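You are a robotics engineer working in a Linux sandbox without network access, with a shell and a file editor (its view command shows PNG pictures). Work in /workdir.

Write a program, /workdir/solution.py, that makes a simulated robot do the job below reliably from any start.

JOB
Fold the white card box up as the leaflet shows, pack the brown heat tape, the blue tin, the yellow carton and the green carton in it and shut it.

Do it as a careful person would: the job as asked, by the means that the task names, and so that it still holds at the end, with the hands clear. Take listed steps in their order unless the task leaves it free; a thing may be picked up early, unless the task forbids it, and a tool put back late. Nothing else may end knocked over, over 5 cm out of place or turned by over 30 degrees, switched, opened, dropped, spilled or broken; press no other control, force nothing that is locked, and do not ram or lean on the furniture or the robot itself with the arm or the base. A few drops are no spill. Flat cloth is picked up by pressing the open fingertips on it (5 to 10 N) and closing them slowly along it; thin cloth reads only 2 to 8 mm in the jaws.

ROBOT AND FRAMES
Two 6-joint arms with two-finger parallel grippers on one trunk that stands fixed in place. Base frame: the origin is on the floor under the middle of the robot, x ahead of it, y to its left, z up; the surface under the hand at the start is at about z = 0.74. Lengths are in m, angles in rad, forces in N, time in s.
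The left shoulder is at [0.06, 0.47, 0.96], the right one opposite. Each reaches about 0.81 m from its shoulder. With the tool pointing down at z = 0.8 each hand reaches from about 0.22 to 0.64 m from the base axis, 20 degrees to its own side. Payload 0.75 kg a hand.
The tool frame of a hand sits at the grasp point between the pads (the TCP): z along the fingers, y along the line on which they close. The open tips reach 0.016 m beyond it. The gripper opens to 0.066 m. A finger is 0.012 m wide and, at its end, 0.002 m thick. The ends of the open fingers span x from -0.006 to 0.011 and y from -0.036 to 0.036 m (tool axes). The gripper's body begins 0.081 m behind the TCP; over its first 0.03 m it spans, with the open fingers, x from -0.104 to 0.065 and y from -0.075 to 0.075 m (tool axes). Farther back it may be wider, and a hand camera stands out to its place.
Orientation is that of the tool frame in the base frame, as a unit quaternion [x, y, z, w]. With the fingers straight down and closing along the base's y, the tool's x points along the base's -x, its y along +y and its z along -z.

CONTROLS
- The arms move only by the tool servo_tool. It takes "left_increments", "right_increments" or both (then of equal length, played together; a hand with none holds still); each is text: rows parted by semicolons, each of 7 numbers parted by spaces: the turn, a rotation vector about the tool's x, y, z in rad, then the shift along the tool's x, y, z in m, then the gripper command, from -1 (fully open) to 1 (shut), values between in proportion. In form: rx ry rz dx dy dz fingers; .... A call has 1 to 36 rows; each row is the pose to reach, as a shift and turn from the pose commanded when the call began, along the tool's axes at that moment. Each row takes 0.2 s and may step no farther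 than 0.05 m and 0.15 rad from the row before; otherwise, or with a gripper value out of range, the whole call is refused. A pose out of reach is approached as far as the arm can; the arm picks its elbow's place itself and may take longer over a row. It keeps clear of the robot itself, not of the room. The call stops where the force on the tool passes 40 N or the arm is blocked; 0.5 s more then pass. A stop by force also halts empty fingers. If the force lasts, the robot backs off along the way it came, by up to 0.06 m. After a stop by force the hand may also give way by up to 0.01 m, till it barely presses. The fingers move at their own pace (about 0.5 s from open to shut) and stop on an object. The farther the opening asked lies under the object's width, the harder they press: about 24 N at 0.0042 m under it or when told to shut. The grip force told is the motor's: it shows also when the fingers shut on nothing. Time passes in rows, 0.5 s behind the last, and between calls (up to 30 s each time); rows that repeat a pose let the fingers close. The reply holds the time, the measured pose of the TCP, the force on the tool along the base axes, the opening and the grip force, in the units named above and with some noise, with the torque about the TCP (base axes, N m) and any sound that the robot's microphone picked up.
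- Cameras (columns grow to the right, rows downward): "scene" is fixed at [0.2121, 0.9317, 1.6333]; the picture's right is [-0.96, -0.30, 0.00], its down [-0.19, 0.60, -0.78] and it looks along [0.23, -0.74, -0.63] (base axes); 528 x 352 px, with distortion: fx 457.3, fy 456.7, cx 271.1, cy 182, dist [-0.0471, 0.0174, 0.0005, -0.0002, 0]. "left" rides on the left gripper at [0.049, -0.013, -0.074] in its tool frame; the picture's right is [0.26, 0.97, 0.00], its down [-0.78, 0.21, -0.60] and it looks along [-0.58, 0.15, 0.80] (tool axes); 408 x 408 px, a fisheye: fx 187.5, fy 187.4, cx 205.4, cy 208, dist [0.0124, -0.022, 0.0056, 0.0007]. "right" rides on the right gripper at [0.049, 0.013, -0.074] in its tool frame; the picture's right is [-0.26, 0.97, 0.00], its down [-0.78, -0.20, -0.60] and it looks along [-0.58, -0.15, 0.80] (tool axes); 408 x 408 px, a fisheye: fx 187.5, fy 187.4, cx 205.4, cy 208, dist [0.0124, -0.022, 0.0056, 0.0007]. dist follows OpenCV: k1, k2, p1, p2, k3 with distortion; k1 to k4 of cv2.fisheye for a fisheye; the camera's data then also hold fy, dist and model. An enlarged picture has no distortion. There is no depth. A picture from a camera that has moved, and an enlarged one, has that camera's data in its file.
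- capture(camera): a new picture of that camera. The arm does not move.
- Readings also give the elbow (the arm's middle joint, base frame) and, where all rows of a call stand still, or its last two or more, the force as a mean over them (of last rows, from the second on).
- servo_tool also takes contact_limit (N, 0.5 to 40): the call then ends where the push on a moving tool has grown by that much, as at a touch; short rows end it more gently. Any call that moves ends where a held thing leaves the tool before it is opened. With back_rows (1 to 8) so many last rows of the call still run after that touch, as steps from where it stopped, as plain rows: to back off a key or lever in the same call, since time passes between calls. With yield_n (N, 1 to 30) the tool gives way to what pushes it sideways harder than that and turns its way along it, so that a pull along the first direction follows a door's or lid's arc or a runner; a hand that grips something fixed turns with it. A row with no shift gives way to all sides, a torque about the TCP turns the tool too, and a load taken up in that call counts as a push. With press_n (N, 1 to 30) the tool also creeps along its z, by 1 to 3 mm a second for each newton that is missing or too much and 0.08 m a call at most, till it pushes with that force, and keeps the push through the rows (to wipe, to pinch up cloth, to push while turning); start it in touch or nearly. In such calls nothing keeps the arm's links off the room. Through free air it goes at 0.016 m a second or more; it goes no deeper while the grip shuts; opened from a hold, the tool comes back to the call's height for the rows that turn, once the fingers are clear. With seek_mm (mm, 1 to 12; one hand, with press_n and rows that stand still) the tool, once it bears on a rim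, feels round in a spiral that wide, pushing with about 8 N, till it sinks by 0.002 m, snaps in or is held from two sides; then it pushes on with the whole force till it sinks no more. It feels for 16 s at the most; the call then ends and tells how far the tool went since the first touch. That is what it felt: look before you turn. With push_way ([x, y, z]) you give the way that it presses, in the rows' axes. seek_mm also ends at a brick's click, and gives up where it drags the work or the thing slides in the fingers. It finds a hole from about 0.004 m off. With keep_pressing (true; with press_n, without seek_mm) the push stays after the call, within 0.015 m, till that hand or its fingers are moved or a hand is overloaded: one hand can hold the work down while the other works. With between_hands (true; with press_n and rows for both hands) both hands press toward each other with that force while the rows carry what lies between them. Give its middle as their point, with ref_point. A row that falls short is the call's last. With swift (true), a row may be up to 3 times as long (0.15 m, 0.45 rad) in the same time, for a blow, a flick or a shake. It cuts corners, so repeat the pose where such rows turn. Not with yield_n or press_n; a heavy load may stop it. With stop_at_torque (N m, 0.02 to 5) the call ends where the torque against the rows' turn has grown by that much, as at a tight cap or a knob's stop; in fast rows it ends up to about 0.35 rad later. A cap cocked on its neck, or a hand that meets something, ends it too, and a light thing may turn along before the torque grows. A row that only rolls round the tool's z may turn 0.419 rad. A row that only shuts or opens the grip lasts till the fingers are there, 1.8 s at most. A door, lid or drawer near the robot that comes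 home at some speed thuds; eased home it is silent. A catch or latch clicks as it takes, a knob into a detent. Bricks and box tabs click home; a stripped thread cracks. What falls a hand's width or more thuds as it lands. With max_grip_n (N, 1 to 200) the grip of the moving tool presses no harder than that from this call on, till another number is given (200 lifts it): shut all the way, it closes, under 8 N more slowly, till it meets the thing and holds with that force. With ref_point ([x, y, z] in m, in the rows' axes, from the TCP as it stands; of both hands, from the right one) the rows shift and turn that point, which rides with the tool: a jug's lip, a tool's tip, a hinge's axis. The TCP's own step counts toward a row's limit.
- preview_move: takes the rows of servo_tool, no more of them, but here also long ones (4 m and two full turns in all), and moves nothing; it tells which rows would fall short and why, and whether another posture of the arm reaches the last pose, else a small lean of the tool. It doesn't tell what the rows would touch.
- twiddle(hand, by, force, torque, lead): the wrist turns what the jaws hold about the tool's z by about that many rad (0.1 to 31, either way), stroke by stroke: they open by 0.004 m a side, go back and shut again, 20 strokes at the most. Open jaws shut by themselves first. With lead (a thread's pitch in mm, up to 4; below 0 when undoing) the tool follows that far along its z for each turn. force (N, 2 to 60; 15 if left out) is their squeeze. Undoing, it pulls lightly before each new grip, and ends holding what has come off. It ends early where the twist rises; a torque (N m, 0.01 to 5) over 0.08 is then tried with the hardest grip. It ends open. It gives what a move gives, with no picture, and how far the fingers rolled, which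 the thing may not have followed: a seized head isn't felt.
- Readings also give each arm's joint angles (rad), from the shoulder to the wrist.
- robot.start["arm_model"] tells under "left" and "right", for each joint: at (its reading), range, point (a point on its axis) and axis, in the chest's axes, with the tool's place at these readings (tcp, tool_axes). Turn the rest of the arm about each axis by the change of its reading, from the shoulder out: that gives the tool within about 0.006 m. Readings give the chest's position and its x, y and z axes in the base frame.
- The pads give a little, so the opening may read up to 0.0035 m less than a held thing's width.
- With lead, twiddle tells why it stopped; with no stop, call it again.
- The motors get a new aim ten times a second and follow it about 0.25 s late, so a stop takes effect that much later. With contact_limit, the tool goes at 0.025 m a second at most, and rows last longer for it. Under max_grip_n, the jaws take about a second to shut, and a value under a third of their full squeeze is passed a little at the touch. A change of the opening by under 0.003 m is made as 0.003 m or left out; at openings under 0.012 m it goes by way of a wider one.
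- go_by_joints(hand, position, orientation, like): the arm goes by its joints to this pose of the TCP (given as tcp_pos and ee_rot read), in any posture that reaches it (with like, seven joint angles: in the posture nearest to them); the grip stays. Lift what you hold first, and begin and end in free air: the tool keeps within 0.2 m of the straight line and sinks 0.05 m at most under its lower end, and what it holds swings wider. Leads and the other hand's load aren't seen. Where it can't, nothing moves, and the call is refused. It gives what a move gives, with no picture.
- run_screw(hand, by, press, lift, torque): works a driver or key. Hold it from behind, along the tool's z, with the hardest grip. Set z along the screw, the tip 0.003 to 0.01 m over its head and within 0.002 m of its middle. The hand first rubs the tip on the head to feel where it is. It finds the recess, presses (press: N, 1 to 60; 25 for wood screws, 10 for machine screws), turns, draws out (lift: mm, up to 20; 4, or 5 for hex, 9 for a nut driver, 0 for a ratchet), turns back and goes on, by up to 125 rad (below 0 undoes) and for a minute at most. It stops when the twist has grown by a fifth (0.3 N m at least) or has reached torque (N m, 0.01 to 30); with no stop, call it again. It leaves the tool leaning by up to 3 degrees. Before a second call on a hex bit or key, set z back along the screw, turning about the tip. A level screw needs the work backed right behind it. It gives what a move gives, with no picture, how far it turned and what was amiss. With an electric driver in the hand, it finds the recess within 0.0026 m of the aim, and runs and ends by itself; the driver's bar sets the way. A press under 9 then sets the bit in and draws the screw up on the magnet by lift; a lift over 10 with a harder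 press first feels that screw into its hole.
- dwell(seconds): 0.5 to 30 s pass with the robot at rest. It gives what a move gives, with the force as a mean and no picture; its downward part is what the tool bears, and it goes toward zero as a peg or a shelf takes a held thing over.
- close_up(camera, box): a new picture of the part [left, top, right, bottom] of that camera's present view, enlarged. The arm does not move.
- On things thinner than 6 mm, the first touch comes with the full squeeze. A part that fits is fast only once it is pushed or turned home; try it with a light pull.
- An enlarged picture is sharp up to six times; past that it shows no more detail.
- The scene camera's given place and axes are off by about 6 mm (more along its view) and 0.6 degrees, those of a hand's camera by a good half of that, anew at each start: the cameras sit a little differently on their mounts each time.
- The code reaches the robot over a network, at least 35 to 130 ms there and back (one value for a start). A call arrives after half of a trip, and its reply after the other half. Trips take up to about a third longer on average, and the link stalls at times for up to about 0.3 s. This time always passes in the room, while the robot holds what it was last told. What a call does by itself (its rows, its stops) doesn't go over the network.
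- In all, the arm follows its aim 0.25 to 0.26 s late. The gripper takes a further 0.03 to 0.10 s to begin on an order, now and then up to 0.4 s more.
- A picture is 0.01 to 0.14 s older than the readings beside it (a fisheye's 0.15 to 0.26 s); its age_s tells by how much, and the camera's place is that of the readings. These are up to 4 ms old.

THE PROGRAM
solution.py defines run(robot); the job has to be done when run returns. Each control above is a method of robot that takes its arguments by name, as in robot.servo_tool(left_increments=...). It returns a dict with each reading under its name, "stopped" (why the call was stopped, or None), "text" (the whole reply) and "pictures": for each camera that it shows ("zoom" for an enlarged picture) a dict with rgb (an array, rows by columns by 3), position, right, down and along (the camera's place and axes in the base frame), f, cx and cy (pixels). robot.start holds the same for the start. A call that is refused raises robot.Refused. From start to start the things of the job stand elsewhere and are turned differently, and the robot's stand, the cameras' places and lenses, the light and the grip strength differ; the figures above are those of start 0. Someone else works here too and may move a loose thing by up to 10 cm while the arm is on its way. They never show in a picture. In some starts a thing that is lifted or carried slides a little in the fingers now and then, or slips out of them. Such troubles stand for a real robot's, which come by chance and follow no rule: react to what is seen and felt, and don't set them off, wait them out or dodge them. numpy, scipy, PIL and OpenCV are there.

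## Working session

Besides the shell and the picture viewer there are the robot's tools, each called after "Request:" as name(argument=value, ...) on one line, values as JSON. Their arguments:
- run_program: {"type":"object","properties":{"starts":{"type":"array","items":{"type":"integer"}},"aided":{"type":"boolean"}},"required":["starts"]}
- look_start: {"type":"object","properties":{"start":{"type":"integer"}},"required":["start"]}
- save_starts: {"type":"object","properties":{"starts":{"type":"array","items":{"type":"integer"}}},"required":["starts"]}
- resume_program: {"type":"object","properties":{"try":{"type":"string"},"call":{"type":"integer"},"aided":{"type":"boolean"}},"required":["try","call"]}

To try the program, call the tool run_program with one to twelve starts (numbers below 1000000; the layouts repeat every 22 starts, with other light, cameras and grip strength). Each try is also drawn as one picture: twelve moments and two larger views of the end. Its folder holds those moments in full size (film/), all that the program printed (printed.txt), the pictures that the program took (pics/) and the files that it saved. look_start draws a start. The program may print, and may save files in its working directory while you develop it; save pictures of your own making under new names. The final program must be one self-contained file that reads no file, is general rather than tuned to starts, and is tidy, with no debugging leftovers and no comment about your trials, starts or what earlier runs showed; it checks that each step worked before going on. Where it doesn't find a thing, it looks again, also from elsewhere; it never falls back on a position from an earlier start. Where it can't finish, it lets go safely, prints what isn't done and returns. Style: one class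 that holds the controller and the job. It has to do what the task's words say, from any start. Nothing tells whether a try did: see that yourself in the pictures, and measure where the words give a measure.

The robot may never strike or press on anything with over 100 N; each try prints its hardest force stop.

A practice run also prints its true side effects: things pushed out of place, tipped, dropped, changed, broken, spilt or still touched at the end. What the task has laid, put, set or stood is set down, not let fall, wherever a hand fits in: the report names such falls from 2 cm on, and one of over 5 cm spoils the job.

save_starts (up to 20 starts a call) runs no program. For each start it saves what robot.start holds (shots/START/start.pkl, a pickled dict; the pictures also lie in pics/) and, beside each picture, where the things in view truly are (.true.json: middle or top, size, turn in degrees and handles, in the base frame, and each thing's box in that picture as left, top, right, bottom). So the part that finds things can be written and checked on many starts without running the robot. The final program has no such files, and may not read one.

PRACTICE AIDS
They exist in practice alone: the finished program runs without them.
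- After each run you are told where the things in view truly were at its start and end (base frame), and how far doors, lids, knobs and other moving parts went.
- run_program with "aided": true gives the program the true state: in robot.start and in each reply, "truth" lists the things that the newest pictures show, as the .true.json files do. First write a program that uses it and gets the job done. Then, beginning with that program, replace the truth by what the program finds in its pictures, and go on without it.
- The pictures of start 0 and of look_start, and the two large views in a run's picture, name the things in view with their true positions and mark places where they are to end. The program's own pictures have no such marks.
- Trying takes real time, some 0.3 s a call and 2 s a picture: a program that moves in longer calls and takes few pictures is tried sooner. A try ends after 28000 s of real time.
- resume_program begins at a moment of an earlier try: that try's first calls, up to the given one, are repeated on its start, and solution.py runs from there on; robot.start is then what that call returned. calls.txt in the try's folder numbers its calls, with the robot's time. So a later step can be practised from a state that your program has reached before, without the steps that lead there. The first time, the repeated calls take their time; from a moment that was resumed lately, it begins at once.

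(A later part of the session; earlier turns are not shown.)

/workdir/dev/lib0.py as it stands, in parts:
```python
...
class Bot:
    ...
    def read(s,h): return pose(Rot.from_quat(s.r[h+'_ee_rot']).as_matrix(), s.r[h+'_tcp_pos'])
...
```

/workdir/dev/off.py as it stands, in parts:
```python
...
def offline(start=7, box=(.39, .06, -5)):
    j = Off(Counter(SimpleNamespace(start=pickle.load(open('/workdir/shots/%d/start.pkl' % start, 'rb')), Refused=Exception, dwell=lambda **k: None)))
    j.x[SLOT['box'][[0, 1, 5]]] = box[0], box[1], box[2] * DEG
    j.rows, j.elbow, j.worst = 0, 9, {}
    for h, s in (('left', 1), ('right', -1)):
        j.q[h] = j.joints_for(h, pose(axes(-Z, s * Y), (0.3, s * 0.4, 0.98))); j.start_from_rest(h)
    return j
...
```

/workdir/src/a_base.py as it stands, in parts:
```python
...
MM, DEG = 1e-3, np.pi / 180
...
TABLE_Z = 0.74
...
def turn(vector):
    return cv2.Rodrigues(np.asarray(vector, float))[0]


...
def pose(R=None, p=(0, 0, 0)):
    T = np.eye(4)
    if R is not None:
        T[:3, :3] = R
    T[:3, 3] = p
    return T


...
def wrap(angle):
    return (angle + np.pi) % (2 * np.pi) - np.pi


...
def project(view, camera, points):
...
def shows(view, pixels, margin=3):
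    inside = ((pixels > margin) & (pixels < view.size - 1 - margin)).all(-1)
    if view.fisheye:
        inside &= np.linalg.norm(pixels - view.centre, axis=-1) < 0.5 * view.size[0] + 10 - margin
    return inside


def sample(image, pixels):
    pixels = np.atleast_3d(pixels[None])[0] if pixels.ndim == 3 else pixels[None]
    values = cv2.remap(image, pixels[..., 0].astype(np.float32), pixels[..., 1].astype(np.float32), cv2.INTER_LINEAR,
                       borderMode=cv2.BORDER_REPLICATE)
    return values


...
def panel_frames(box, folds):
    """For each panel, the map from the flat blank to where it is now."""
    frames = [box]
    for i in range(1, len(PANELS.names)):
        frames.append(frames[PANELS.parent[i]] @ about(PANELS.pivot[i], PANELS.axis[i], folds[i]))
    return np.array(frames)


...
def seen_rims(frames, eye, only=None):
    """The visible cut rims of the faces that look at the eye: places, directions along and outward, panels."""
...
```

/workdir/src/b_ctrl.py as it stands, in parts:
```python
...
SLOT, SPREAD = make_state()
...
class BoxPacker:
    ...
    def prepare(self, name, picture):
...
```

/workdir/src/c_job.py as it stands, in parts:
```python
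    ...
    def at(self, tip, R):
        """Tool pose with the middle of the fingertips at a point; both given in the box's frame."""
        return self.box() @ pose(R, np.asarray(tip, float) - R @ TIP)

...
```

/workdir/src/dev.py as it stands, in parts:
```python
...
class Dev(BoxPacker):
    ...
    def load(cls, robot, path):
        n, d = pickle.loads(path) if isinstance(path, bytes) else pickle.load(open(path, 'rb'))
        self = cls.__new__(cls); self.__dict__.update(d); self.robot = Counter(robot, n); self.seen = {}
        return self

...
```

```bash
cd /workdir; for f in 34 36 37; do echo "#### e$f"; cat exp/e$f.py; done; cat dev/off.py; cat dev/layouts.py
```

```text
#### e34
def wing_pinch(j, back, lean, opening, up=0.0, name='wing-'):
    frame = j.frames_with(back=back, lid=0, **{name: 90})[PANELS.index[name]]
    R = j.box()[:3, :3] @ j.leaning('right', lean)
    tip = apply(frame, (-(0.0773 + 0.019), -0.1097 - 0.05, 0)) + R[:, 2] * 6 * MM + up * Z
    return pose(R, tip - R @ TIP), opening
def lift(j, top=76):
    j.working = ['wing-']
    j.reach('right', wing_pinch(j, 0, 10, .03, .04)[0], .03)
    j.hold_down('left', 0.03, 0.02, lean=26, opening=.04, force=14)
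    j.move(speed=.05, right=[wing_pinch(j, 0, 10, .03)])
    j.move(speed=.01, grip=8, hold=4, right=[wing_pinch(j, 0, 10, 0, .001)]); j.note('pinch', 'right')
    path = lambda hs: [wing_pinch(j, h, np.interp(h, (0, top), (10, -18)), 0) for h in hs]
    j.move(speed=.05, grip=8, hold=2, right=path(np.linspace(0, 40, 6))); j.note('half', 'right'); j.check('right', 'half', fit=False)
    j.move(speed=.05, grip=8, hold=2, right=path(np.linspace(40, top, 6))); j.note('lifted', 'right')
    j.take(j.robot.dwell(seconds=5)); j.check('right', 'lifted', fit=False)
    lean = np.interp(45, (0, top), (10, -18))
    j.move(speed=.06, grip=8, right=path(np.linspace(top, 45, 5)))
    T = wing_pinch(j, 45, lean, .03)[0]
    j.move(speed=.06, hold=2, right=[(T, .025), shift(j.box()[:3, :3] @ (0, .025, .03)) @ T])
    j.expect('back', 40, 5); j.check('right', 'rest', fit=False)
def behind(j, back, lid, s, lean, off=0.0, force=0.0):
    frame = j.frames_with(back=back, lid=lid)[PANELS.index['lid']]
    R = j.box()[:3, :3] @ j.leaning('right', lean)
    tip = apply(frame, (0, -0.1097 - s, -CARD / 2 - 4 * MM - off))
    return pose(R, tip - R @ TIP), .04, force * frame[:3, 2]
def look(j, tag):
    j.peek('scene', tag, fit=False, point=(0, -.02, .04), half=.11)

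def roof(j, lid, flap, a=.016, b=.019, wider=0.0, up=0.0, force=0.0):
    frames = j.frames_with(back=89, lid=lid, flap=flap)
    A = apply(frames[PANELS.index['lid']], (0, -.2426 + a, -CARD / 2)); B = apply(frames[PANELS.index['flap']], (0, -.2426 - b, -CARD / 2))
    x = -j.box()[:3, 0]; z = np.cross(x, unit(B - A)); z *= -np.sign(z[2])
    R = axes(z, x)
    return pose(R, (A + B) / 2 - up * z - R @ TIP), np.linalg.norm(B - A) + wider, -force * Z
def tuck(j):
    j.working = ['lid', 'flap']
    l, f = j.fold('lid') / DEG, j.fold('flap') / DEG
    first = roof(j, l, f, wider=.012, up=.03)
    j.reach('left', first[0], first[1], clear=TABLE_Z + .13)
    j.move(speed=.03, hold=2, left=[roof(j, l + 1, f, wider=.012), roof(j, l + 2, f)]); j.note('on', 'left'); look(j, 'on')
    j.move(speed=.012, hold=3, left=[roof(j, np.interp(a, (f, 110), (l + 2, 70)), a) for a in np.linspace(f, 110, 8)]); j.note('pinched', 'left'); look(j, 'pinched')

def under(j, back, lid):
    frame = j.frames_with(back=back, lid=lid)[PANELS.index['lid']]
    R = j.box()[:3, :3] @ j.leaning('right', 55)
    return pose(R, apply(frame, (0, -0.244, -CARD / 2)) - R @ np.array([-8.2, 0, -4]) * MM), .04
def bring_lid(j):
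    j.working = ['lid']
    j.let_go('left')
    R = j.leaning('left', 42)
    j.reach('left', j.at((0, .068, .065), R), .05)
    j.move(speed=.02, hold=1, left=[j.at((0, .068, .043), R), (j.at((0, .068, .043), R), .05, j.box()[:3, :3] @ (0, -2, -12))])
    b = j.fold('back') / DEG
    first = under(j, b - 6, 0)
    j.reach('right', shift(j.box()[:3, :3] @ (0, -.02, .005)) @ first[0], .04, clear=TABLE_Z + .17)
    j.move(speed=.06, hold=2, right=[first, under(j, b, 0), under(j, b + 6, 4), under(j, 45, 9), behind(j, 52, 14, .113, 55), behind(j, 58, 14, .08, 55), behind(j, 66, 12, .05, 55, force=1)])
    j.check('left', 'slid', fit=False)
    j.move(speed=.05, hold=2, right=[behind(j, *a, 55, force=2) for a in ((78, 16, .048), (88, 32, .048), (90, 45, .048), (90, 58, .048), (90, 72, .048))])
    j.check('left', 'brought', fit=False)
    j.move(speed=.03, hold=1, left=[(j.at((0, .069, .043), j.leaning('left', 42)), .05), j.at((0, .09, .06), j.leaning('left', 42))])
    j.stand_by('left'); j.peek('scene', 'free', point=(0, -.02, .04), half=.11)
def job(j):
    bring_lid(j); j.save('brought'); tuck(j)
#### e36
def wing_pinch(j, back, lean, opening, up=0.0, name='wing-'):
    frame = j.frames_with(back=back, lid=0, **{name: 90})[PANELS.index[name]]
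    R = j.box()[:3, :3] @ j.leaning('right', lean)
    tip = apply(frame, (-(0.0773 + 0.019), -0.1097 - 0.05, 0)) + R[:, 2] * 6 * MM + up * Z
    return pose(R, tip - R @ TIP), opening
def lift(j, top=76):
    j.working = ['wing-']
    j.reach('right', wing_pinch(j, 0, 10, .03, .04)[0], .03)
    j.hold_down('left', 0.03, 0.02, lean=26, opening=.04, force=14)
    j.move(speed=.05, right=[wing_pinch(j, 0, 10, .03)])
    j.move(speed=.01, grip=8, hold=4, right=[wing_pinch(j, 0, 10, 0, .001)]); j.note('pinch', 'right')
    path = lambda hs: [wing_pinch(j, h, np.interp(h, (0, top), (10, -18)), 0) for h in hs]
    j.move(speed=.05, grip=8, hold=2, right=path(np.linspace(0, 40, 6))); j.note('half', 'right'); j.check('right', 'half', fit=False)
    j.move(speed=.05, grip=8, hold=2, right=path(np.linspace(40, top, 6))); j.note('lifted', 'right')
    j.take(j.robot.dwell(seconds=5)); j.check('right', 'lifted', fit=False)
    lean = np.interp(45, (0, top), (10, -18))
    j.move(speed=.06, grip=8, right=path(np.linspace(top, 45, 5)))
    T = wing_pinch(j, 45, lean, .03)[0]
    j.move(speed=.06, hold=2, right=[(T, .025), shift(j.box()[:3, :3] @ (0, .025, .03)) @ T])
    j.expect('back', 40, 5); j.check('right', 'rest', fit=False)
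def behind(j, back, lid, s, lean, off=0.0, force=0.0):
    frame = j.frames_with(back=back, lid=lid)[PANELS.index['lid']]
    R = j.box()[:3, :3] @ j.leaning('right', lean)
    tip = apply(frame, (0, -0.1097 - s, -CARD / 2 - 4 * MM - off))
    return pose(R, tip - R @ TIP), .04, force * frame[:3, 2]
def look(j, tag):
    j.peek('scene', tag, fit=False, point=(0, -.02, .04), half=.11)

def roof(j, lid, flap, a=.016, b=.019, wider=0.0, up=0.0, force=0.0):
    frames = j.frames_with(back=89, lid=lid, flap=flap)
    A = apply(frames[PANELS.index['lid']], (0, -.2426 + a, -CARD / 2)); B = apply(frames[PANELS.index['flap']], (0, -.2426 - b, -CARD / 2))
    x = -j.box()[:3, 0]; z = np.cross(x, unit(B - A)); z *= -np.sign(z[2])
    R = axes(z, x)
    return pose(R, (A + B) / 2 - up * z - R @ TIP), np.linalg.norm(B - A) + wider, -force * Z
def tuck(j):
    j.working = ['lid', 'flap']
    l, f = j.fold('lid') / DEG, j.fold('flap') / DEG
    first = roof(j, l, f, wider=.012, up=.03)
    j.reach('left', first[0], first[1], clear=TABLE_Z + .13)
    j.move(speed=.03, hold=2, left=[roof(j, l + 1, f, wider=.012), roof(j, l + 2, f)]); j.note('on', 'left'); look(j, 'on')
    j.move(speed=.012, hold=3, left=[roof(j, np.interp(a, (f, 110), (l + 2, 70)), a) for a in np.linspace(f, 110, 8)]); j.note('pinched', 'left'); look(j, 'pinched')

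def under(j, back, lid):
    frame = j.frames_with(back=back, lid=lid)[PANELS.index['lid']]
    R = j.box()[:3, :3] @ j.leaning('right', 55)
    return pose(R, apply(frame, (0, -0.244, -CARD / 2)) - R @ np.array([-8.2, 0, -4]) * MM), .04
def bring_lid(j):
    j.working = ['lid']
    j.let_go('left')
    R = j.leaning('left', 42)
    j.reach('left', j.at((0, .068, .065), R), .05)
    j.move(speed=.02, hold=1, left=[j.at((0, .068, .043), R), (j.at((0, .068, .043), R), .05, j.box()[:3, :3] @ (0, -2, -12))])
    b = j.fold('back') / DEG
    first = under(j, b - 6, 0)
    j.reach('right', shift(j.box()[:3, :3] @ (0, -.02, .005)) @ first[0], .04, clear=TABLE_Z + .17)
    j.move(speed=.06, hold=2, right=[first, under(j, b, 0), under(j, b + 6, 4), under(j, 45, 9), behind(j, 52, 14, .113, 55), behind(j, 58, 14, .08, 55), behind(j, 66, 12, .05, 55, force=1)])
    j.check('left', 'slid', fit=False)
    j.move(speed=.05, hold=2, right=[behind(j, *a, 55, force=2) for a in ((78, 16, .048), (88, 32, .048), (90, 45, .048), (90, 58, .048), (90, 72, .048))])
    j.check('left', 'brought', fit=False)
    j.move(speed=.03, hold=1, left=[(j.at((0, .069, .043), j.leaning('left', 42)), .05), j.at((0, .09, .06), j.leaning('left', 42))])
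    j.stand_by('left'); j.peek('scene', 'free', point=(0, -.02, .04), half=.11)

def job(j):
    l, f = j.fold('lid') / DEG, j.fold('flap') / DEG
    first = roof(j, l, f, wider=.014, up=.03)
    j.reach('left', first[0], first[1], clear=TABLE_Z + .13)
    j.move(speed=.03, hold=2, left=[roof(j, l + 4, f, wider=.014)]); j.check('left', 'on', fit=False)
    R = j.leaning('right', 48); V = j.box()[:3, 1]
    back = lambda off, z, force=0: (j.at((0, -.0765 - off, z), R), .05, force * V)
    j.move(speed=.05, hold=1, right=[shift(.008 * Z - .008 * V) @ j.planned('right'), back(.012, .052), back(.012, .030), back(0, .030)]); j.check('left', 'behind', fit=False); j.save('behind')
    def push(lid, flap, force, down=0, **kw):
        T, w, _ = roof(j, lid, flap, **kw); return T, w, -force * V - down * Z
    for flap, force in ((f, 0), (90, 4), (110, 7)):
        j.move(speed=.012, hold=3, left=[push(l + 4, flap, force)], right=[back(0, .030, force)]); j.note(flap, 'left'); j.note('', 'right'); j.check('left', 'push', fit=False)
    j.save('pushed')
    for lid, down in ((77, 0), (84, 2)):
        j.move(speed=.02, hold=3, left=[push(lid, 110, 7, down)]); j.note(lid, 'left'); j.check('left', 'low', fit=False)
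    j.save('low')
#### e37
def wing_pinch(j, back, lean, opening, up=0.0, name='wing-'):
    frame = j.frames_with(back=back, lid=0, **{name: 90})[PANELS.index[name]]
    R = j.box()[:3, :3] @ j.leaning('right', lean)
    tip = apply(frame, (-(0.0773 + 0.019), -0.1097 - 0.05, 0)) + R[:, 2] * 6 * MM + up * Z
    return pose(R, tip - R @ TIP), opening
def lift(j, top=76):
    j.working = ['wing-']
    j.reach('right', wing_pinch(j, 0, 10, .03, .04)[0], .03)
    j.hold_down('left', 0.03, 0.02, lean=26, opening=.04, force=14)
    j.move(speed=.05, right=[wing_pinch(j, 0, 10, .03)])
    j.move(speed=.01, grip=8, hold=4, right=[wing_pinch(j, 0, 10, 0, .001)]); j.note('pinch', 'right')
    path = lambda hs: [wing_pinch(j, h, np.interp(h, (0, top), (10, -18)), 0) for h in hs]
    j.move(speed=.05, grip=8, hold=2, right=path(np.linspace(0, 40, 6))); j.note('half', 'right'); j.check('right', 'half', fit=False)
    j.move(speed=.05, grip=8, hold=2, right=path(np.linspace(40, top, 6))); j.note('lifted', 'right')
    j.take(j.robot.dwell(seconds=5)); j.check('right', 'lifted', fit=False)
    lean = np.interp(45, (0, top), (10, -18))
    j.move(speed=.06, grip=8, right=path(np.linspace(top, 45, 5)))
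    T = wing_pinch(j, 45, lean, .03)[0]
    j.move(speed=.06, hold=2, right=[(T, .025), shift(j.box()[:3, :3] @ (0, .025, .03)) @ T])
    j.expect('back', 40, 5); j.check('right', 'rest', fit=False)
def behind(j, back, lid, s, lean, off=0.0, force=0.0):
    frame = j.frames_with(back=back, lid=lid)[PANELS.index['lid']]
    R = j.box()[:3, :3] @ j.leaning('right', lean)
    tip = apply(frame, (0, -0.1097 - s, -CARD / 2 - 4 * MM - off))
    return pose(R, tip - R @ TIP), .04, force * frame[:3, 2]
def look(j, tag):
    j.peek('scene', tag, fit=False, point=(0, -.02, .04), half=.11)

def roof(j, lid, flap, a=.016, b=.019, wider=0.0, up=0.0, force=0.0):
    frames = j.frames_with(back=89, lid=lid, flap=flap)
    A = apply(frames[PANELS.index['lid']], (0, -.2426 + a, -CARD / 2)); B = apply(frames[PANELS.index['flap']], (0, -.2426 - b, -CARD / 2))
    x = -j.box()[:3, 0]; z = np.cross(x, unit(B - A)); z *= -np.sign(z[2])
    R = axes(z, x)
    return pose(R, (A + B) / 2 - up * z - R @ TIP), np.linalg.norm(B - A) + wider, -force * Z
def tuck(j):
    j.working = ['lid', 'flap']
    l, f = j.fold('lid') / DEG, j.fold('flap') / DEG
    first = roof(j, l, f, wider=.012, up=.03)
    j.reach('left', first[0], first[1], clear=TABLE_Z + .13)
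    j.move(speed=.03, hold=2, left=[roof(j, l + 1, f, wider=.012), roof(j, l + 2, f)]); j.note('on', 'left'); look(j, 'on')
    j.move(speed=.012, hold=3, left=[roof(j, np.interp(a, (f, 110), (l + 2, 70)), a) for a in np.linspace(f, 110, 8)]); j.note('pinched', 'left'); look(j, 'pinched')

def under(j, back, lid):
    frame = j.frames_with(back=back, lid=lid)[PANELS.index['lid']]
    R = j.box()[:3, :3] @ j.leaning('right', 55)
    return pose(R, apply(frame, (0, -0.244, -CARD / 2)) - R @ np.array([-8.2, 0, -4]) * MM), .04
def bring_lid(j):
    j.working = ['lid']
    j.let_go('left')
    R = j.leaning('left', 42)
    j.reach('left', j.at((0, .068, .065), R), .05)
    j.move(speed=.02, hold=1, left=[j.at((0, .068, .043), R), (j.at((0, .068, .043), R), .05, j.box()[:3, :3] @ (0, -2, -12))])
    b = j.fold('back') / DEG
    first = under(j, b - 6, 0)
    j.reach('right', shift(j.box()[:3, :3] @ (0, -.02, .005)) @ first[0], .04, clear=TABLE_Z + .17)
    j.move(speed=.06, hold=2, right=[first, under(j, b, 0), under(j, b + 6, 4), under(j, 45, 9), behind(j, 52, 14, .113, 55), behind(j, 58, 14, .08, 55), behind(j, 66, 12, .05, 55, force=1)])
    j.check('left', 'slid', fit=False)
    j.move(speed=.05, hold=2, right=[behind(j, *a, 55, force=2) for a in ((78, 16, .048), (88, 32, .048), (90, 45, .048), (90, 58, .048), (90, 72, .048))])
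    j.check('left', 'brought', fit=False)
    j.move(speed=.03, hold=1, left=[(j.at((0, .069, .043), j.leaning('left', 42)), .05), j.at((0, .09, .06), j.leaning('left', 42))])
    j.stand_by('left'); j.peek('scene', 'free', point=(0, -.02, .04), half=.11)

def job(j):
    l, f = 66, 68
    R = j.leaning('right', 48); V = j.box()[:3, 1]
    back = lambda off, z, force=0: (j.at((0, -.0765 - off, z), R), .05, force * V)
    def push(lid, flap, force, down=0, **kw):
        T, w, _ = roof(j, lid, flap, **kw); return T, w, -force * V - down * Z
    j.move(speed=.012, hold=3, left=[push(70, f, 0), push(72, 108, 1.8)], right=[back(0, .030, 0), back(0, .030, 1.8)]); j.note(108, 'left'); j.note('', 'right'); j.check('left', 'push', fit=False)
    for lid, down in ((79, 0), (85, 2)):
        j.move(speed=.02, hold=3, left=[push(lid, 108, 1.8, down)]); j.note(lid, 'left'); j.check('left', 'low', fit=False)
    j.save('low')
    R = j.crease('front', towards=-X); R = j.box()[:3,:3].T @ R.frame[:3,:3] @ R.upright
    T, w, _ = push(85, 108, 0); inner = apply(inv(j.box()) @ T, TIP + w / 2 * Y * np.sign(-T[:3, 1] @ V)); print(inner * 1000)
    R = turn(-X * 8 * DEG) @ R
    j.move(speed=.02, hold=3, left=[push(85, 108, 0, 1), (j.at(inner + (0, .017, -.002), R), .034, -2 * Z)]); j.note('open', 'left'); j.check('left', 'open', fit=False)
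    R = turn(X * 18 * DEG) @ R
    j.move(speed=.02, hold=3, left=[(j.at((0, inner[1] + .017, .043), R), .034, -10 * Z)]); j.note('press', 'left'); j.check('left', 'press', fit=False); j.save('pressed')
    j.move(speed=.05, right=[(shift((0, -.03, .02)) @ j.planned('right'), .05)]); j.check('left', 'back free', fit=False)
    j.let_go('left'); j.stand_by('left'); look(j, 'end')
    j.take(j.robot.dwell(seconds=20)); look(j, 'later')
"""offline(start, box) -> a Dev whose moves are only checked for reach and clearance. usage: exec(open('dev/off.py').read())"""
import glob, pickle
exec(''.join(open(f).read() for f in sorted(glob.glob('/workdir/src/[a-c]_*.py'))) + open('/workdir/src/dev.py').read())
from scipy.spatial import ConvexHull, cKDTree
def _box(x, y, z, step=5):
    g = np.array(np.meshgrid(*[np.linspace(a, b, int((b - a) / step) + 2) for a, b in (x, y, z)])).reshape(3, -1).T
    lo, hi = g.min(0), g.max(0)
    return g[((g == lo) | (g == hi)).any(1)] * MM
BODY = {'rail': _box((-22, 22), (-75, 75), (-110, -81)), 'dummy': _box((-106, -55), (-22, 22), (-135, -84)), 'cam': _box((30, 65), (-25, 25), (-100, -66)), 'palm': _box((-40, 40), (-40, 40), (-230, -110))}
def hand_points(opening):
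    out = dict(BODY)
    for s in (1, -1):
        r = finger_corners(s, opening).reshape(4, 4, 3); pts = []
        for a, b in zip(r, r[1:]):
            for t in np.linspace(0, 1, 14):
                c = a + t * (b - a)
                for i, k in ((0, 1), (1, 3), (3, 2), (2, 0)): pts += [c[i] + w * (c[k] - c[i]) for w in (0, .25, .5, .75)]
        out['f%+d' % s] = np.array(pts)
    return out
class Off(Dev):
    quiet = False; talk = True; working = ()
    def play(self, routes, hold=0, **options):
        import inspect
        worst = {}
        def see(k, d, what):
            if k not in worst or d < worst[k][0]: worst[k] = (d, what)
        n = max(len(r) for r in routes.values()); self.rows += n + hold; self.robot.n += 1
        for k in range(n):
            was = {h: apply(self.tool(h), TIP) for h in routes}
            for h, rows in routes.items():
                self.plan[h], self.asked[h], self.push[h] = rows[min(k, len(rows) - 1)]
                self.q[h], self.opening[h] = self.plan[h], max(self.asked[h], 0)
                T, _, pts = forward(self.arm[h], self.q[h])
                self.elbow = min(self.elbow, self.q[h][2]); see('wristbend', abs(self.q[h][4]) / DEG * MM, h[0]); see('elbow', self.q[h][2] / DEG * MM, h[0])
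            if self.quiet: continue
            P = {h: {n_: apply(self.tool(h), p) for n_, p in hand_points(self.opening[h]).items()} for h in HANDS}
            names = {h: np.concatenate([[n_] * len(p) for n_, p in P[h].items()]) for h in HANDS}
            A = {h: np.concatenate(list(P[h].values())) for h in HANDS}
            for h in HANDS:
                p = apply(inv(self.tool(h)), A[OTHER[h]])
                for n_, b in BODY.items():
                    e = np.maximum(b.min(0) - p, p - b.max(0)); d = np.where(e.max(1) < 0, e.max(1), np.linalg.norm(np.maximum(e, 0), axis=1))
                    see('hands', d.min(), h[0] + n_ + '/' + names[OTHER[h]][d.argmin()])
            d, i = cKDTree(np.r_[P['left']['f+1'], P['left']['f-1']]).query(np.r_[P['right']['f+1'], P['right']['f-1']], distance_upper_bound=.04)
            if d.min() < 1: see('hands', d.min(), 'fingers')
            for h in routes:
                for n_ in BODY:
                    see('table', P[h][n_][:, 2].min() - TABLE_Z, h[0] + n_)
                    low = P[h][n_][P[h][n_][:, 2] < .842]
                    if len(low): see('stand', low[:, 0].min() - .172, h[0] + n_)
                    for i_, F in enumerate(self.frames()):
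                        p = apply(inv(F), P[h][n_]); o = PANELS.outward[i_]
                        e = np.maximum((p[:, :2] @ o.T - (PANELS.outline[i_] * o).sum(1)).max(1), 0)
                        see('box', np.hypot(e, p[:, 2]).min(), h[0] + n_ + '/' + PANELS.names[i_])
                d = apply(self.tool(h), TIP) - was[h]; down = d[2] < -.8 * np.linalg.norm(d) and not self.push[h].any()
                for i_, F in enumerate(self.frames()):
                    if abs(F[2, 2]) > .98 and F[2, 3] < TABLE_Z + .01 or (PANELS.names[i_] in self.working and not down): continue
                    p = apply(inv(F), np.r_[P[h]['f+1'], P[h]['f-1']]); o = PANELS.outward[i_]
                    e = np.maximum((p[:, :2] @ o.T - (PANELS.outline[i_] * o).sum(1)).max(1), 0)
                    see('F:' + PANELS.names[i_], np.hypot(e, p[:, 2]).min() - CARD / 2, h[0])
        lim = {'hands': 30, 'table': 30, 'stand': 20, 'box': 15, 'wristbend': 15, 'elbow': 35}
        bad = ['%s %.0f %s' % (k, d * 1000, w) for k, (d, w) in worst.items() if d * 1000 < lim.get(k, 6)]
        for k, (d, w) in worst.items():
            if k not in self.worst or d < self.worst[k][0]: self.worst[k] = (d, w, inspect.stack()[2].function)
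        if bad and self.talk: print('  ', [f.function for f in inspect.stack()[1:4]][::-1], inspect.stack()[2].lineno, '; '.join(bad))
    def take(self, r):
        if r is not None: Dev.take(self, r)
    def note(self, *a, **k): pass
    def settle(self, *a, **k): pass
    def check(self, cam, tag, fit=True): pass
    def peek(self, *a, **k): pass
    def save(self, tag):
        if self.talk: print('--', tag, 'calls', self.robot.n, 'rows', self.rows)
def offline(start=7, box=(.39, .06, -5)):
    j = Off(Counter(SimpleNamespace(start=pickle.load(open('/workdir/shots/%d/start.pkl' % start, 'rb')), Refused=Exception, dwell=lambda **k: None)))
    j.x[SLOT['box'][[0, 1, 5]]] = box[0], box[1], box[2] * DEG
    j.rows, j.elbow, j.worst = 0, 9, {}
    for h, s in (('left', 1), ('right', -1)):
        j.q[h] = j.joints_for(h, pose(axes(-Z, s * Y), (0.3, s * 0.4, 0.98))); j.start_from_rest(h)
    return j
def scan(fn, boxes, folds={}, quiet=False):
    for b in boxes:
        j = offline(7, b); j.talk = False; j.quiet = quiet
        for n, a in folds.items(): j.expect(n, a, 1)
        try: fn(j); end = 'ok'
        except Trouble as e:
            import traceback; end = 'FAIL ' + '>'.join(f.name for f in traceback.extract_tb(e.__traceback__)[1:])
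        lim = {'hands': 30, 'table': 30, 'stand': 20, 'box': 15, 'wristbend': 25, 'elbow': 45}
        print(b, end, '; '.join('%s %.0f %s@%s' % (k, d * 1000, w, f) for k, (d, w, f) in j.worst.items() if d * 1000 < lim.get(k, 6)))
exec(open('/workdir/dev/off.py').read())
import json
tiles=[]
for s in range(22):
    T={}
    for cam in ('scene','left','right'):
        for t in json.load(open('shots/%d/pics/000_%s.true.json'%(s,cam)))['things']: T[t['name']]=t
    st=pickle.load(open('shots/%d/start.pkl'%s,'rb')); v=make_view(st['pictures']['scene'])
    xs,ys=np.meshgrid(np.arange(.75,.15,-.0025),np.arange(.42,-.38,-.0025),indexing='ij')
    px=project(v,v.told,np.stack([xs,ys,0*xs+.74],-1)).astype(np.float32)
    im=cv2.remap(v.rgb[:,:,::-1],px[...,0],px[...,1],cv2.INTER_LINEAR)
    P=lambda x,y:(int((.42-y)/.0025),int((.75-x)/.0025))
    for x in (.2,.3,.4,.5,.6,.7): cv2.line(im,P(x,.42),P(x,.40),(0,255,255),1)
    B=pose(turn(Z*-5*DEG),(.38,.06,0))
    for o in ([(118,116),(78,154),(-78,154),(-118,116),(-118,-113),(-106,-224),(-60,-272),(60,-272),(106,-224),(118,-113)],):
        cv2.polylines(im,[np.array([P(*apply(B,(a*MM,b*MM,0))[:2]) for a,b in o])],True,(0,0,255),1)
    cv2.putText(im,str(s),(20,20),0,.7,(0,255,255),2); tiles.append(im)
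    b=T.get('white card box')
    print(s,'box',b and (b['centre'][:2],round(wrap((b['yaw']-180)*DEG)/DEG)),*['%s %s'%(n.split()[-1][:3],T[n]['centre'][:2]) for n in ('brown heat tape','blue tin','yellow carton','green carton') if n in T])
tiles+= [0*tiles[0]]*2
cv2.imwrite('tmp/m.png',np.vstack([np.hstack(tiles[i:i+6]) for i in range(0,24,6)]))
```

View /workdir/start0/pics/000_scene.png

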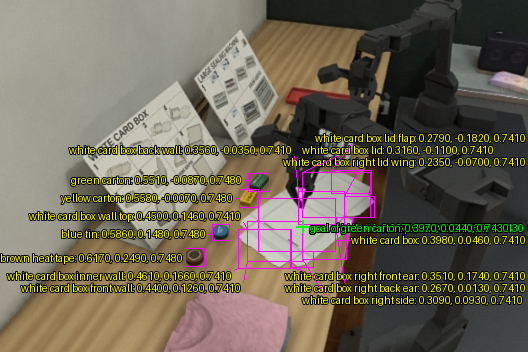

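```bash
cd /workdir; cat > dev/t5.py <<'EOF'
exec(open('/workdir/dev/off.py').read())
import json
CELL = 3 * MM
def top_view(view, camera, image, height=0.0):
    xs, ys = np.meshgrid(np.arange(0.05, 0.85, CELL), np.arange(-0.5, 0.6, CELL))
    grid = np.stack([xs, ys, np.full_like(xs, TABLE_Z + height)], -1)
    pixels = project(view, camera, grid)
    return grid, sample(image, pixels), shows(view, pixels)
def search_box(self, view):
    camera = self.camera(view); eye = camera[:3, 3]
    grid, card, seen = top_view(view, camera, view.card)
    slope = np.stack(np.gradient(card)[::-1], -1) * seen[..., None]
    slope = cv2.GaussianBlur(slope / (np.linalg.norm(slope, axis=-1, keepdims=True) + 0.04), (0, 0), 1.2).astype(np.float32)
    best, half = [], 100
    slope = cv2.copyMakeBorder(slope, *[half] * 4, cv2.BORDER_CONSTANT)
    for yaw in np.arange(-70, 70, 2) * DEG:
        box = pose(turn(Z * yaw), (0.38, 0.06, TABLE_Z))
        points, along, outward, _ = seen_rims(panel_frames(box, self.x[SLOT['folds']]), eye)
        cast = lambda p: (eye + (p - eye) * (TABLE_Z - eye[2]) / (p[:, 2:] - eye[2]))[:, :2]
        flat = cast(points); t = cast(points + MM * along) - flat
        n = t[:, ::-1] * (1, -1) / np.linalg.norm(t, axis=1)[:, None]
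        n *= np.sign((n * (cast(points + MM * outward) - flat)).sum(1))[:, None]
        cells = np.clip(np.round((flat - box[:2, 3]) / CELL).astype(int) + half, 0, 2 * half)
        kernel = np.zeros((2 * half + 1, 2 * half + 1, 2), np.float32)
        np.add.at(kernel, (cells[:, 1], cells[:, 0]), -n / len(n))
        score = cv2.matchTemplate(slope, kernel, cv2.TM_CCORR)
        i = np.unravel_index(score.argmax(), score.shape)
        best.append((score[i], *grid[i][:2], yaw))
    return np.array(best)
for s in range(22):
    j = offline(s); st = j.robot.start
    view = j.prepare('scene', st['pictures']['scene'])
    T = {t['name']: t for c in ('scene', 'left', 'right') for t in json.load(open('shots/%d/pics/000_%s.true.json' % (s, c)))['things']}
    t0 = time.process_time(); b = search_box(j, view); k = b[:, 0].argmax(); dt = time.process_time() - t0
    t = T['white card box']; yaw = wrap((t['yaw'] - 180) * DEG)
    far = np.abs(b[:, 3] - b[k, 3]) > 12 * DEG
    print(s, 'score %.2f next %.2f' % (b[k, 0], b[far, 0].max()), 'err', (b[k, 1:3] - t['centre'][:2]) * 1000, '%.1f' % ((b[k, 3] - yaw) / DEG), 't %.1f' % dt, t['centre'][:2], round(yaw / DEG),
          *['%s %.2f,%.2f' % (n.split()[0][:2], *T[n]['centre'][:2]) for n in ('brown heat tape', 'blue tin', 'yellow carton', 'green carton') if n in T])
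EOF
python3 dev/t5.py
```

```text
0 score 0.46 next 0.18 err [ 21.0 -18.0] -0.0 t 1.0 [0.398, 0.046] -28 br 0.62,0.25 bl 0.59,0.15 ye 0.56,-0.01 gr 0.55,-0.09
1 score 0.48 next 0.18 err [-6.0  1.0] 1.0 t 1.0 [0.35, 0.114] -29 br 0.55,0.24 bl 0.56,0.13 ye 0.47,-0.05 gr 0.47,-0.15
2 score 0.46 next 0.23 err [ 7.0 26.0] -0.0 t 1.0 [0.352, 0.134] -16 br 0.57,0.19 bl 0.55,0.09 ye 0.56,-0.01 gr 0.56,-0.10
3 score 0.30 next 0.16 err [-5.0 23.0] 1.0 t 1.0 [0.328, 0.158] 11 br 0.54,0.26 bl 0.51,0.14 ye 0.55,0.04 gr 0.52,-0.09
4 score 0.47 next 0.22 err [ 14.0 -14.0] 0.0 t 1.1 [0.348, 0.102] -8 br 0.59,0.28 bl 0.53,-0.14 ye 0.53,0.06 gr 0.51,-0.02
5 score 0.47 next 0.19 err [ 23.0 -20.0] 0.0 t 1.0 [0.387, 0.117] -8 br 0.58,0.21 bl 0.58,0.12 ye 0.58,-0.02 gr 0.57,-0.12
6 score 0.50 next 0.17 err [-10.0  -6.0] 1.0 t 1.0 [0.339, 0.055] -5 br 0.48,0.26 bl 0.57,0.03 ye 0.56,0.14 gr 0.56,-0.07
7 score 0.40 next 0.14 err [ 6.0 -2.0] 1.0 t 1.0 [0.401, 0.051] -5 br 0.57,0.18 bl 0.58,0.08 ye 0.56,-0.01 gr 0.59,-0.10
8 score 0.40 next 0.18 err [ -4.0 -23.0] 0.0 t 1.0 [0.435, 0.117] -24 br 0.60,0.20 bl 0.61,0.04 ye 0.55,-0.05 gr 0.66,-0.19
9 score 0.40 next 0.15 err [ -8.0 -15.0] 1.0 t 1.0 [0.397, 0.115] 11 br 0.56,0.15 bl 0.60,0.07 ye 0.60,-0.04 gr 0.62,-0.17
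10 score 0.42 next 0.17 err [10.0 16.0] 0.0 t 1.1 [0.394, 0.066] -20 br 0.61,0.22 bl 0.61,0.06 ye 0.58,-0.04 gr 0.60,-0.17
11 score 0.42 next 0.18 err [-1.0 -7.0] -0.0 t 1.0 [0.39, 0.095] -16 br 0.58,0.18 bl 0.59,0.07 ye 0.54,-0.02 gr 0.52,-0.12
12 score 0.40 next 0.17 err [10.0  2.0] 0.0 t 1.1 [0.415, 0.065] 6 br 0.59,0.21 bl 0.60,0.14 ye 0.58,0.07 gr 0.59,-0.06
13 score 0.37 next 0.17 err [ 10.0 -31.0] 0.0 t 1.1 [0.352, 0.128] -8 br 0.52,0.22 bl 0.55,0.10 ye 0.51,-0.02 gr 0.53,-0.09
14 score 0.52 next 0.18 err [15.0  4.0] 0.0 t 1.1 [0.32, 0.108] -8 br 0.49,0.25 bl 0.56,0.16 ye 0.55,0.00 gr 0.49,-0.07
15 score 0.51 next 0.18 err [-15.0   3.0] 0.0 t 1.0 [0.371, 0.103] -18 br 0.56,0.27 bl 0.60,0.16 ye 0.58,0.05 gr 0.52,-0.06
16 score 0.38 next 0.14 err [8.0 4.0] 1.0 t 1.1 [0.417, 0.006] -7 br 0.55,0.21 bl 0.61,0.08 ye 0.58,-0.10 gr 0.58,-0.20
17 score 0.39 next 0.19 err [5.0 8.0] -1.0 t 1.0 [0.327, 0.089] -37 br 0.54,0.21 bl 0.56,0.11 ye 0.55,0.03 gr 0.50,-0.15
18 score 0.27 next 0.15 err [  8.0 -10.0] 0.0 t 1.0 [0.318, 0.023] 6 br 0.54,0.11 bl 0.55,-0.08 ye 0.50,0.01 gr 0.49,-0.18
19 score 0.49 next 0.19 err [  5.0 -17.0] -1.0 t 1.0 [0.384, 0.063] -5 br 0.64,0.34 bl 0.53,0.21 ye 0.56,0.03 gr 0.54,-0.16
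20 score 0.48 next 0.17 err [-3.0 -6.0] -0.0 t 1.0 [0.44, 0.133] -10 br 0.61,0.22 bl 0.60,0.13 ye 0.58,-0.07 gr 0.54,-0.16
21 score 0.45 next 0.18 err [-5.0  4.0] -0.0 t 1.0 [0.418, 0.12] -14 br 0.61,0.11 bl 0.59,0.04 ye 0.49,-0.15 gr 0.59,-0.13
```

```bash
cd /workdir; ls runs | tr '\n' ' '; ls runs/011_start7/pics | head -30; cat > dev/t6.py <<'EOF'
import json, cv2, numpy as np
rows=[]
for s in (0,1,3,6,8,12,14,18,19,21):
    T={t['name']:t for t in json.load(open('shots/%d/pics/000_scene.true.json'%s))['things']}
    im=cv2.imread('shots/%d/pics/000_scene.png'%s); col=[]
    for n in ('brown heat tape','blue tin','yellow carton','green carton'):
        if n not in T: col.append(np.zeros((140,140,3),np.uint8)); continue
        b=[v for k,v in T[n].items() if 'box' in k][0]; u,v=int((b[0]+b[2])/2),int((b[1]+b[3])/2)
        col.append(cv2.resize(im[v-17:v+18,u-17:u+18],(140,140),interpolation=cv2.INTER_CUBIC))
    rows.append(np.vstack(col))
    if s==0: print(T['brown heat tape'],T['green carton'],T['blue tin'],T['yellow carton'], list(T))
cv2.imwrite('tmp/m.png',np.hstack(rows))
EOF
python3 dev/t6.py
```

```text
003_start6 004_start13 005_start6 006_start13 006_start7 007_start7 008_start3 008_start7 009_start5 010_start7 011_start7 012_start7 013_start7 014_start7 015_start7 016_start7 017_start7 018_start7 019_start7 020_start7 021_start7 022_start7 023_start7 024_start7 025_start7 026_start7 027_start7 028_start7 029_start7 030_start7 031_start7 032_start7 033_start7 034_start7 035_start7 036_start7 037_start7 038_start7 039_start7 040_start7 041_start7 042_start7 043_start7 044_start7 045_start7 046_start7 047_start7 048_start7 049_start7 050_start7 051_start7 052_start7 053_start7 054_start7 055_start7 056_start7 057_start7 058_start7 059_start7 000_left.json
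000_left.png
000_right.json
000_right.png
000_scene.json
000_scene.png
002_zoom.json
002_zoom.png
003_left.json
003_left.png
006_left.json
006_left.png
009_left.json
009_left.png
011_zoom.json
011_zoom.png
012_right.json
012_right.png
015_right.json
015_right.png
018_right.json
018_right.png
{'name': 'brown heat tape', 'centre': [0.617, 0.249, 0.748], 'size': [0.048, 0.046, 0.016], 'yaw': -152.0, 'tilt': 0, 'foot_top_z': [0.74, 0.756], 'box': [185, 248, 204, 266]} {'name': 'green carton', 'centre': [0.551, -0.087, 0.748], 'size': [0.062, 0.038, 0.016], 'yaw': -101.0, 'tilt': 0, 'foot_top_z': [0.74, 0.756], 'box': [248, 173, 269, 191]} {'name': 'blue tin', 'centre': [0.586, 0.148, 0.748], 'size': [0.045, 0.045, 0.016], 'yaw': -76.0, 'tilt': 0, 'foot_top_z': [0.74, 0.756], 'box': [212, 224, 229, 240]} {'name': 'yellow carton', 'centre': [0.558, -0.007, 0.748], 'size': [0.056, 0.034, 0.016], 'yaw': 86.0, 'tilt': 0, 'foot_top_z': [0.74, 0.756], 'box': [239, 189, 258, 207]} ['white card box', 'brown heat tape', 'white card box inside', 'blue tin', 'yellow carton', 'green carton', 'white card box right front ear', 'white card box right lid wing', 'white card box lid', 'white card box right back ear', 'white card box back wall', 'white card box lid flap', 'white card box inner wall', 'white card box wall top', 'white card box front wall', 'white card box right side']Traceback (most recent call last):
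  File "/workdir/dev/t6.py", line 8, in <module>
    b=[v for k,v in T[n].items() if 'box' in k][0]; u,v=int((b[0]+b[2])/2),int((b[1]+b[3])/2)
      ~~~~~~~~~~~~~~~~~~~~~~~~~~~~~~~~~~~~~~~~~^^^
IndexError: list index out of range
```

View /workdir/tmp/m.png

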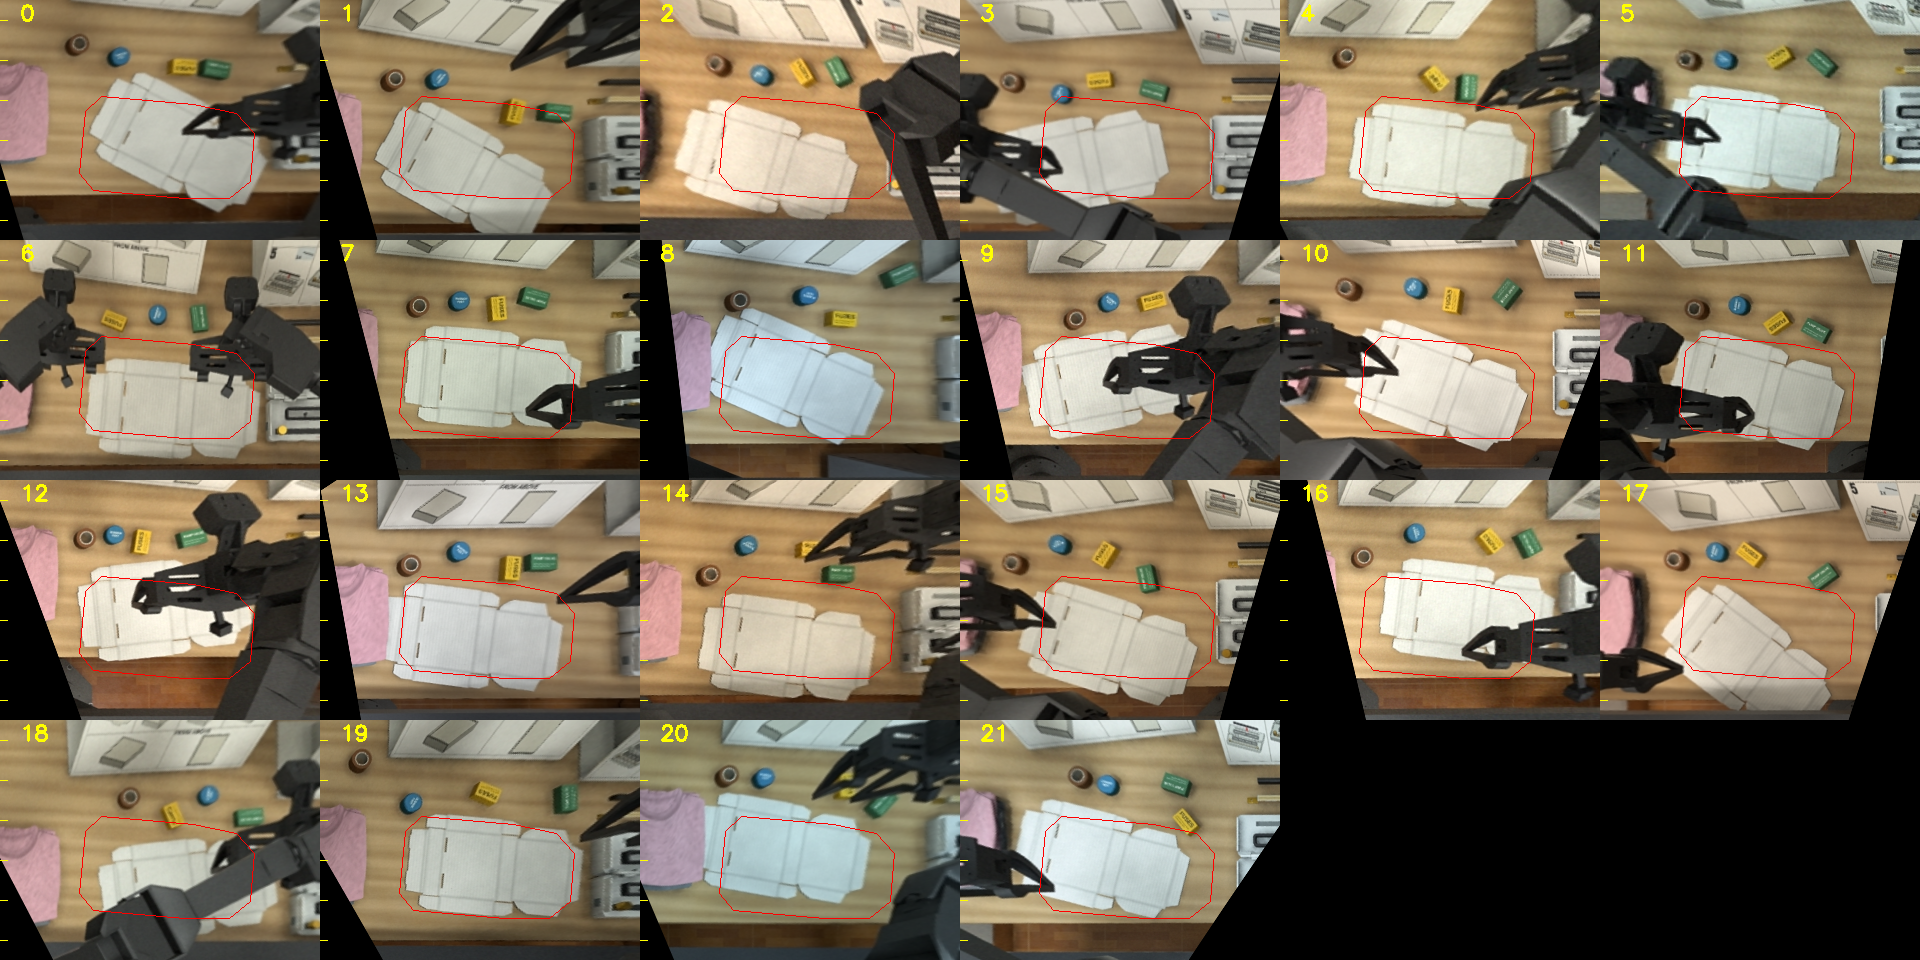

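```bash
cd /workdir; cat > dev/t6.py <<'EOF'
import json, cv2, numpy as np
for s in range(22):
    T={t['name']:t for c in ('scene','left','right') for t in json.load(open('shots/%d/pics/000_%s.true.json'%(s,c)))['things']}
    print(s,*[(n.split()[0][:2],[round(v*1000) for v in T[n]['size']],T[n]['tilt']) for n in ('white card box','brown heat tape','blue tin','yellow carton','green carton') if n in T])
rows=[]
for s in (0,1,3,5,8,12,15,18,19,21):
    T={t['name']:t for t in json.load(open('shots/%d/pics/000_scene.true.json'%s))['things']}
    im=cv2.imread('shots/%d/pics/000_scene.png'%s); col=[]
    for n in ('brown heat tape','blue tin','yellow carton','green carton'):
        if n not in T or 'box' not in T[n]: col.append(np.zeros((140,140,3),np.uint8)); continue
        b=T[n]['box']; u,v=int((b[0]+b[2])/2),int((b[1]+b[3])/2)
        col.append(cv2.resize(im[v-17:v+18,u-17:u+18],(140,140),interpolation=cv2.INTER_CUBIC))
    rows.append(np.vstack(col))
cv2.imwrite('tmp/m.png',np.hstack(rows))
print(T['white card box inside'])
EOF
python3 dev/t6.py
```

```text
0 ('wh', [163, 143, 3], 0) ('br', [48, 46, 16], 0) ('bl', [45, 45, 16], 0) ('ye', [56, 34, 16], 0) ('gr', [62, 38, 16], 0)
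1 ('wh', [163, 143, 3], 0) ('br', [48, 46, 16], 0) ('bl', [45, 45, 16], 0) ('ye', [56, 34, 16], 0) ('gr', [62, 38, 16], 0)
2 ('wh', [163, 143, 3], 0) ('br', [48, 46, 16], 0) ('bl', [45, 45, 16], 0) ('ye', [56, 34, 16], 0) ('gr', [62, 38, 16], 0)
3 ('wh', [163, 143, 3], 0) ('br', [48, 46, 16], 0) ('bl', [45, 45, 16], 0) ('ye', [56, 34, 16], 0) ('gr', [62, 38, 16], 0)
4 ('wh', [163, 143, 3], 0) ('br', [48, 46, 16], 0) ('bl', [45, 45, 16], 0) ('ye', [56, 34, 16], 0) ('gr', [62, 38, 16], 0)
5 ('wh', [163, 143, 3], 0) ('br', [48, 46, 16], 0) ('bl', [45, 45, 16], 0) ('ye', [56, 34, 16], 0) ('gr', [62, 38, 16], 0)
6 ('wh', [163, 143, 3], 0) ('br', [48, 46, 16], 0) ('bl', [45, 45, 16], 0) ('ye', [56, 34, 16], 0) ('gr', [62, 38, 16], 0)
7 ('wh', [163, 143, 3], 0) ('br', [48, 46, 16], 0) ('bl', [45, 45, 16], 0) ('ye', [56, 34, 16], 0) ('gr', [62, 38, 16], 0)
8 ('wh', [163, 143, 3], 0) ('br', [48, 46, 16], 0) ('bl', [45, 45, 16], 0) ('ye', [56, 34, 16], 0) ('gr', [62, 38, 16], 0)
9 ('wh', [163, 143, 3], 0) ('br', [48, 46, 16], 0) ('bl', [45, 45, 16], 0) ('ye', [56, 34, 16], 0) ('gr', [62, 38, 16], 0)
10 ('wh', [163, 143, 3], 0) ('br', [48, 46, 16], 0) ('bl', [45, 45, 16], 0) ('ye', [56, 34, 16], 0) ('gr', [62, 38, 16], 0)
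11 ('wh', [163, 143, 3], 0) ('br', [48, 46, 16], 0) ('bl', [45, 45, 16], 0) ('ye', [56, 34, 16], 0) ('gr', [62, 38, 16], 0)
12 ('wh', [163, 143, 3], 0) ('br', [48, 46, 16], 0) ('bl', [45, 45, 16], 0) ('ye', [56, 34, 16], 0) ('gr', [62, 38, 16], 0)
13 ('wh', [163, 143, 3], 0) ('br', [48, 46, 16], 0) ('bl', [45, 45, 16], 0) ('ye', [56, 34, 16], 0) ('gr', [62, 38, 16], 0)
14 ('wh', [163, 143, 3], 0) ('br', [48, 46, 16], 0) ('bl', [45, 45, 16], 0) ('ye', [56, 34, 16], 0) ('gr', [62, 38, 16], 0)
15 ('wh', [163, 143, 3], 0) ('br', [48, 46, 16], 0) ('bl', [45, 45, 16], 0) ('ye', [56, 34, 16], 0) ('gr', [62, 38, 16], 0)
16 ('wh', [163, 143, 3], 0) ('br', [48, 46, 16], 0) ('bl', [45, 45, 16], 0) ('ye', [56, 34, 16], 0) ('gr', [62, 38, 16], 0)
17 ('wh', [163, 143, 3], 0) ('br', [48, 46, 16], 0) ('bl', [45, 45, 16], 0) ('ye', [56, 34, 16], 0) ('gr', [62, 38, 16], 0)
18 ('wh', [163, 143, 3], 0) ('br', [48, 46, 16], 0) ('bl', [45, 45, 16], 0) ('ye', [56, 34, 16], 0) ('gr', [62, 38, 16], 0)
19 ('wh', [163, 143, 3], 0) ('br', [48, 46, 16], 0) ('bl', [45, 45, 16], 0) ('ye', [56, 34, 16], 0) ('gr', [62, 38, 16], 0)
20 ('wh', [163, 143, 3], 0) ('br', [48, 46, 16], 0) ('bl', [45, 45, 16], 0) ('ye', [56, 34, 16], 0) ('gr', [62, 38, 16], 0)
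21 ('wh', [163, 143, 3], 0) ('br', [48, 46, 16], 0) ('bl', [45, 45, 16], 0) ('ye', [56, 34, 16], 0) ('gr', [62, 38, 16], 0)
{'name': 'white card box inside', 'top': [0.417, 0.118, 0.743], 'size': [0.136, 0.106], 'yaw': 166.0}
```

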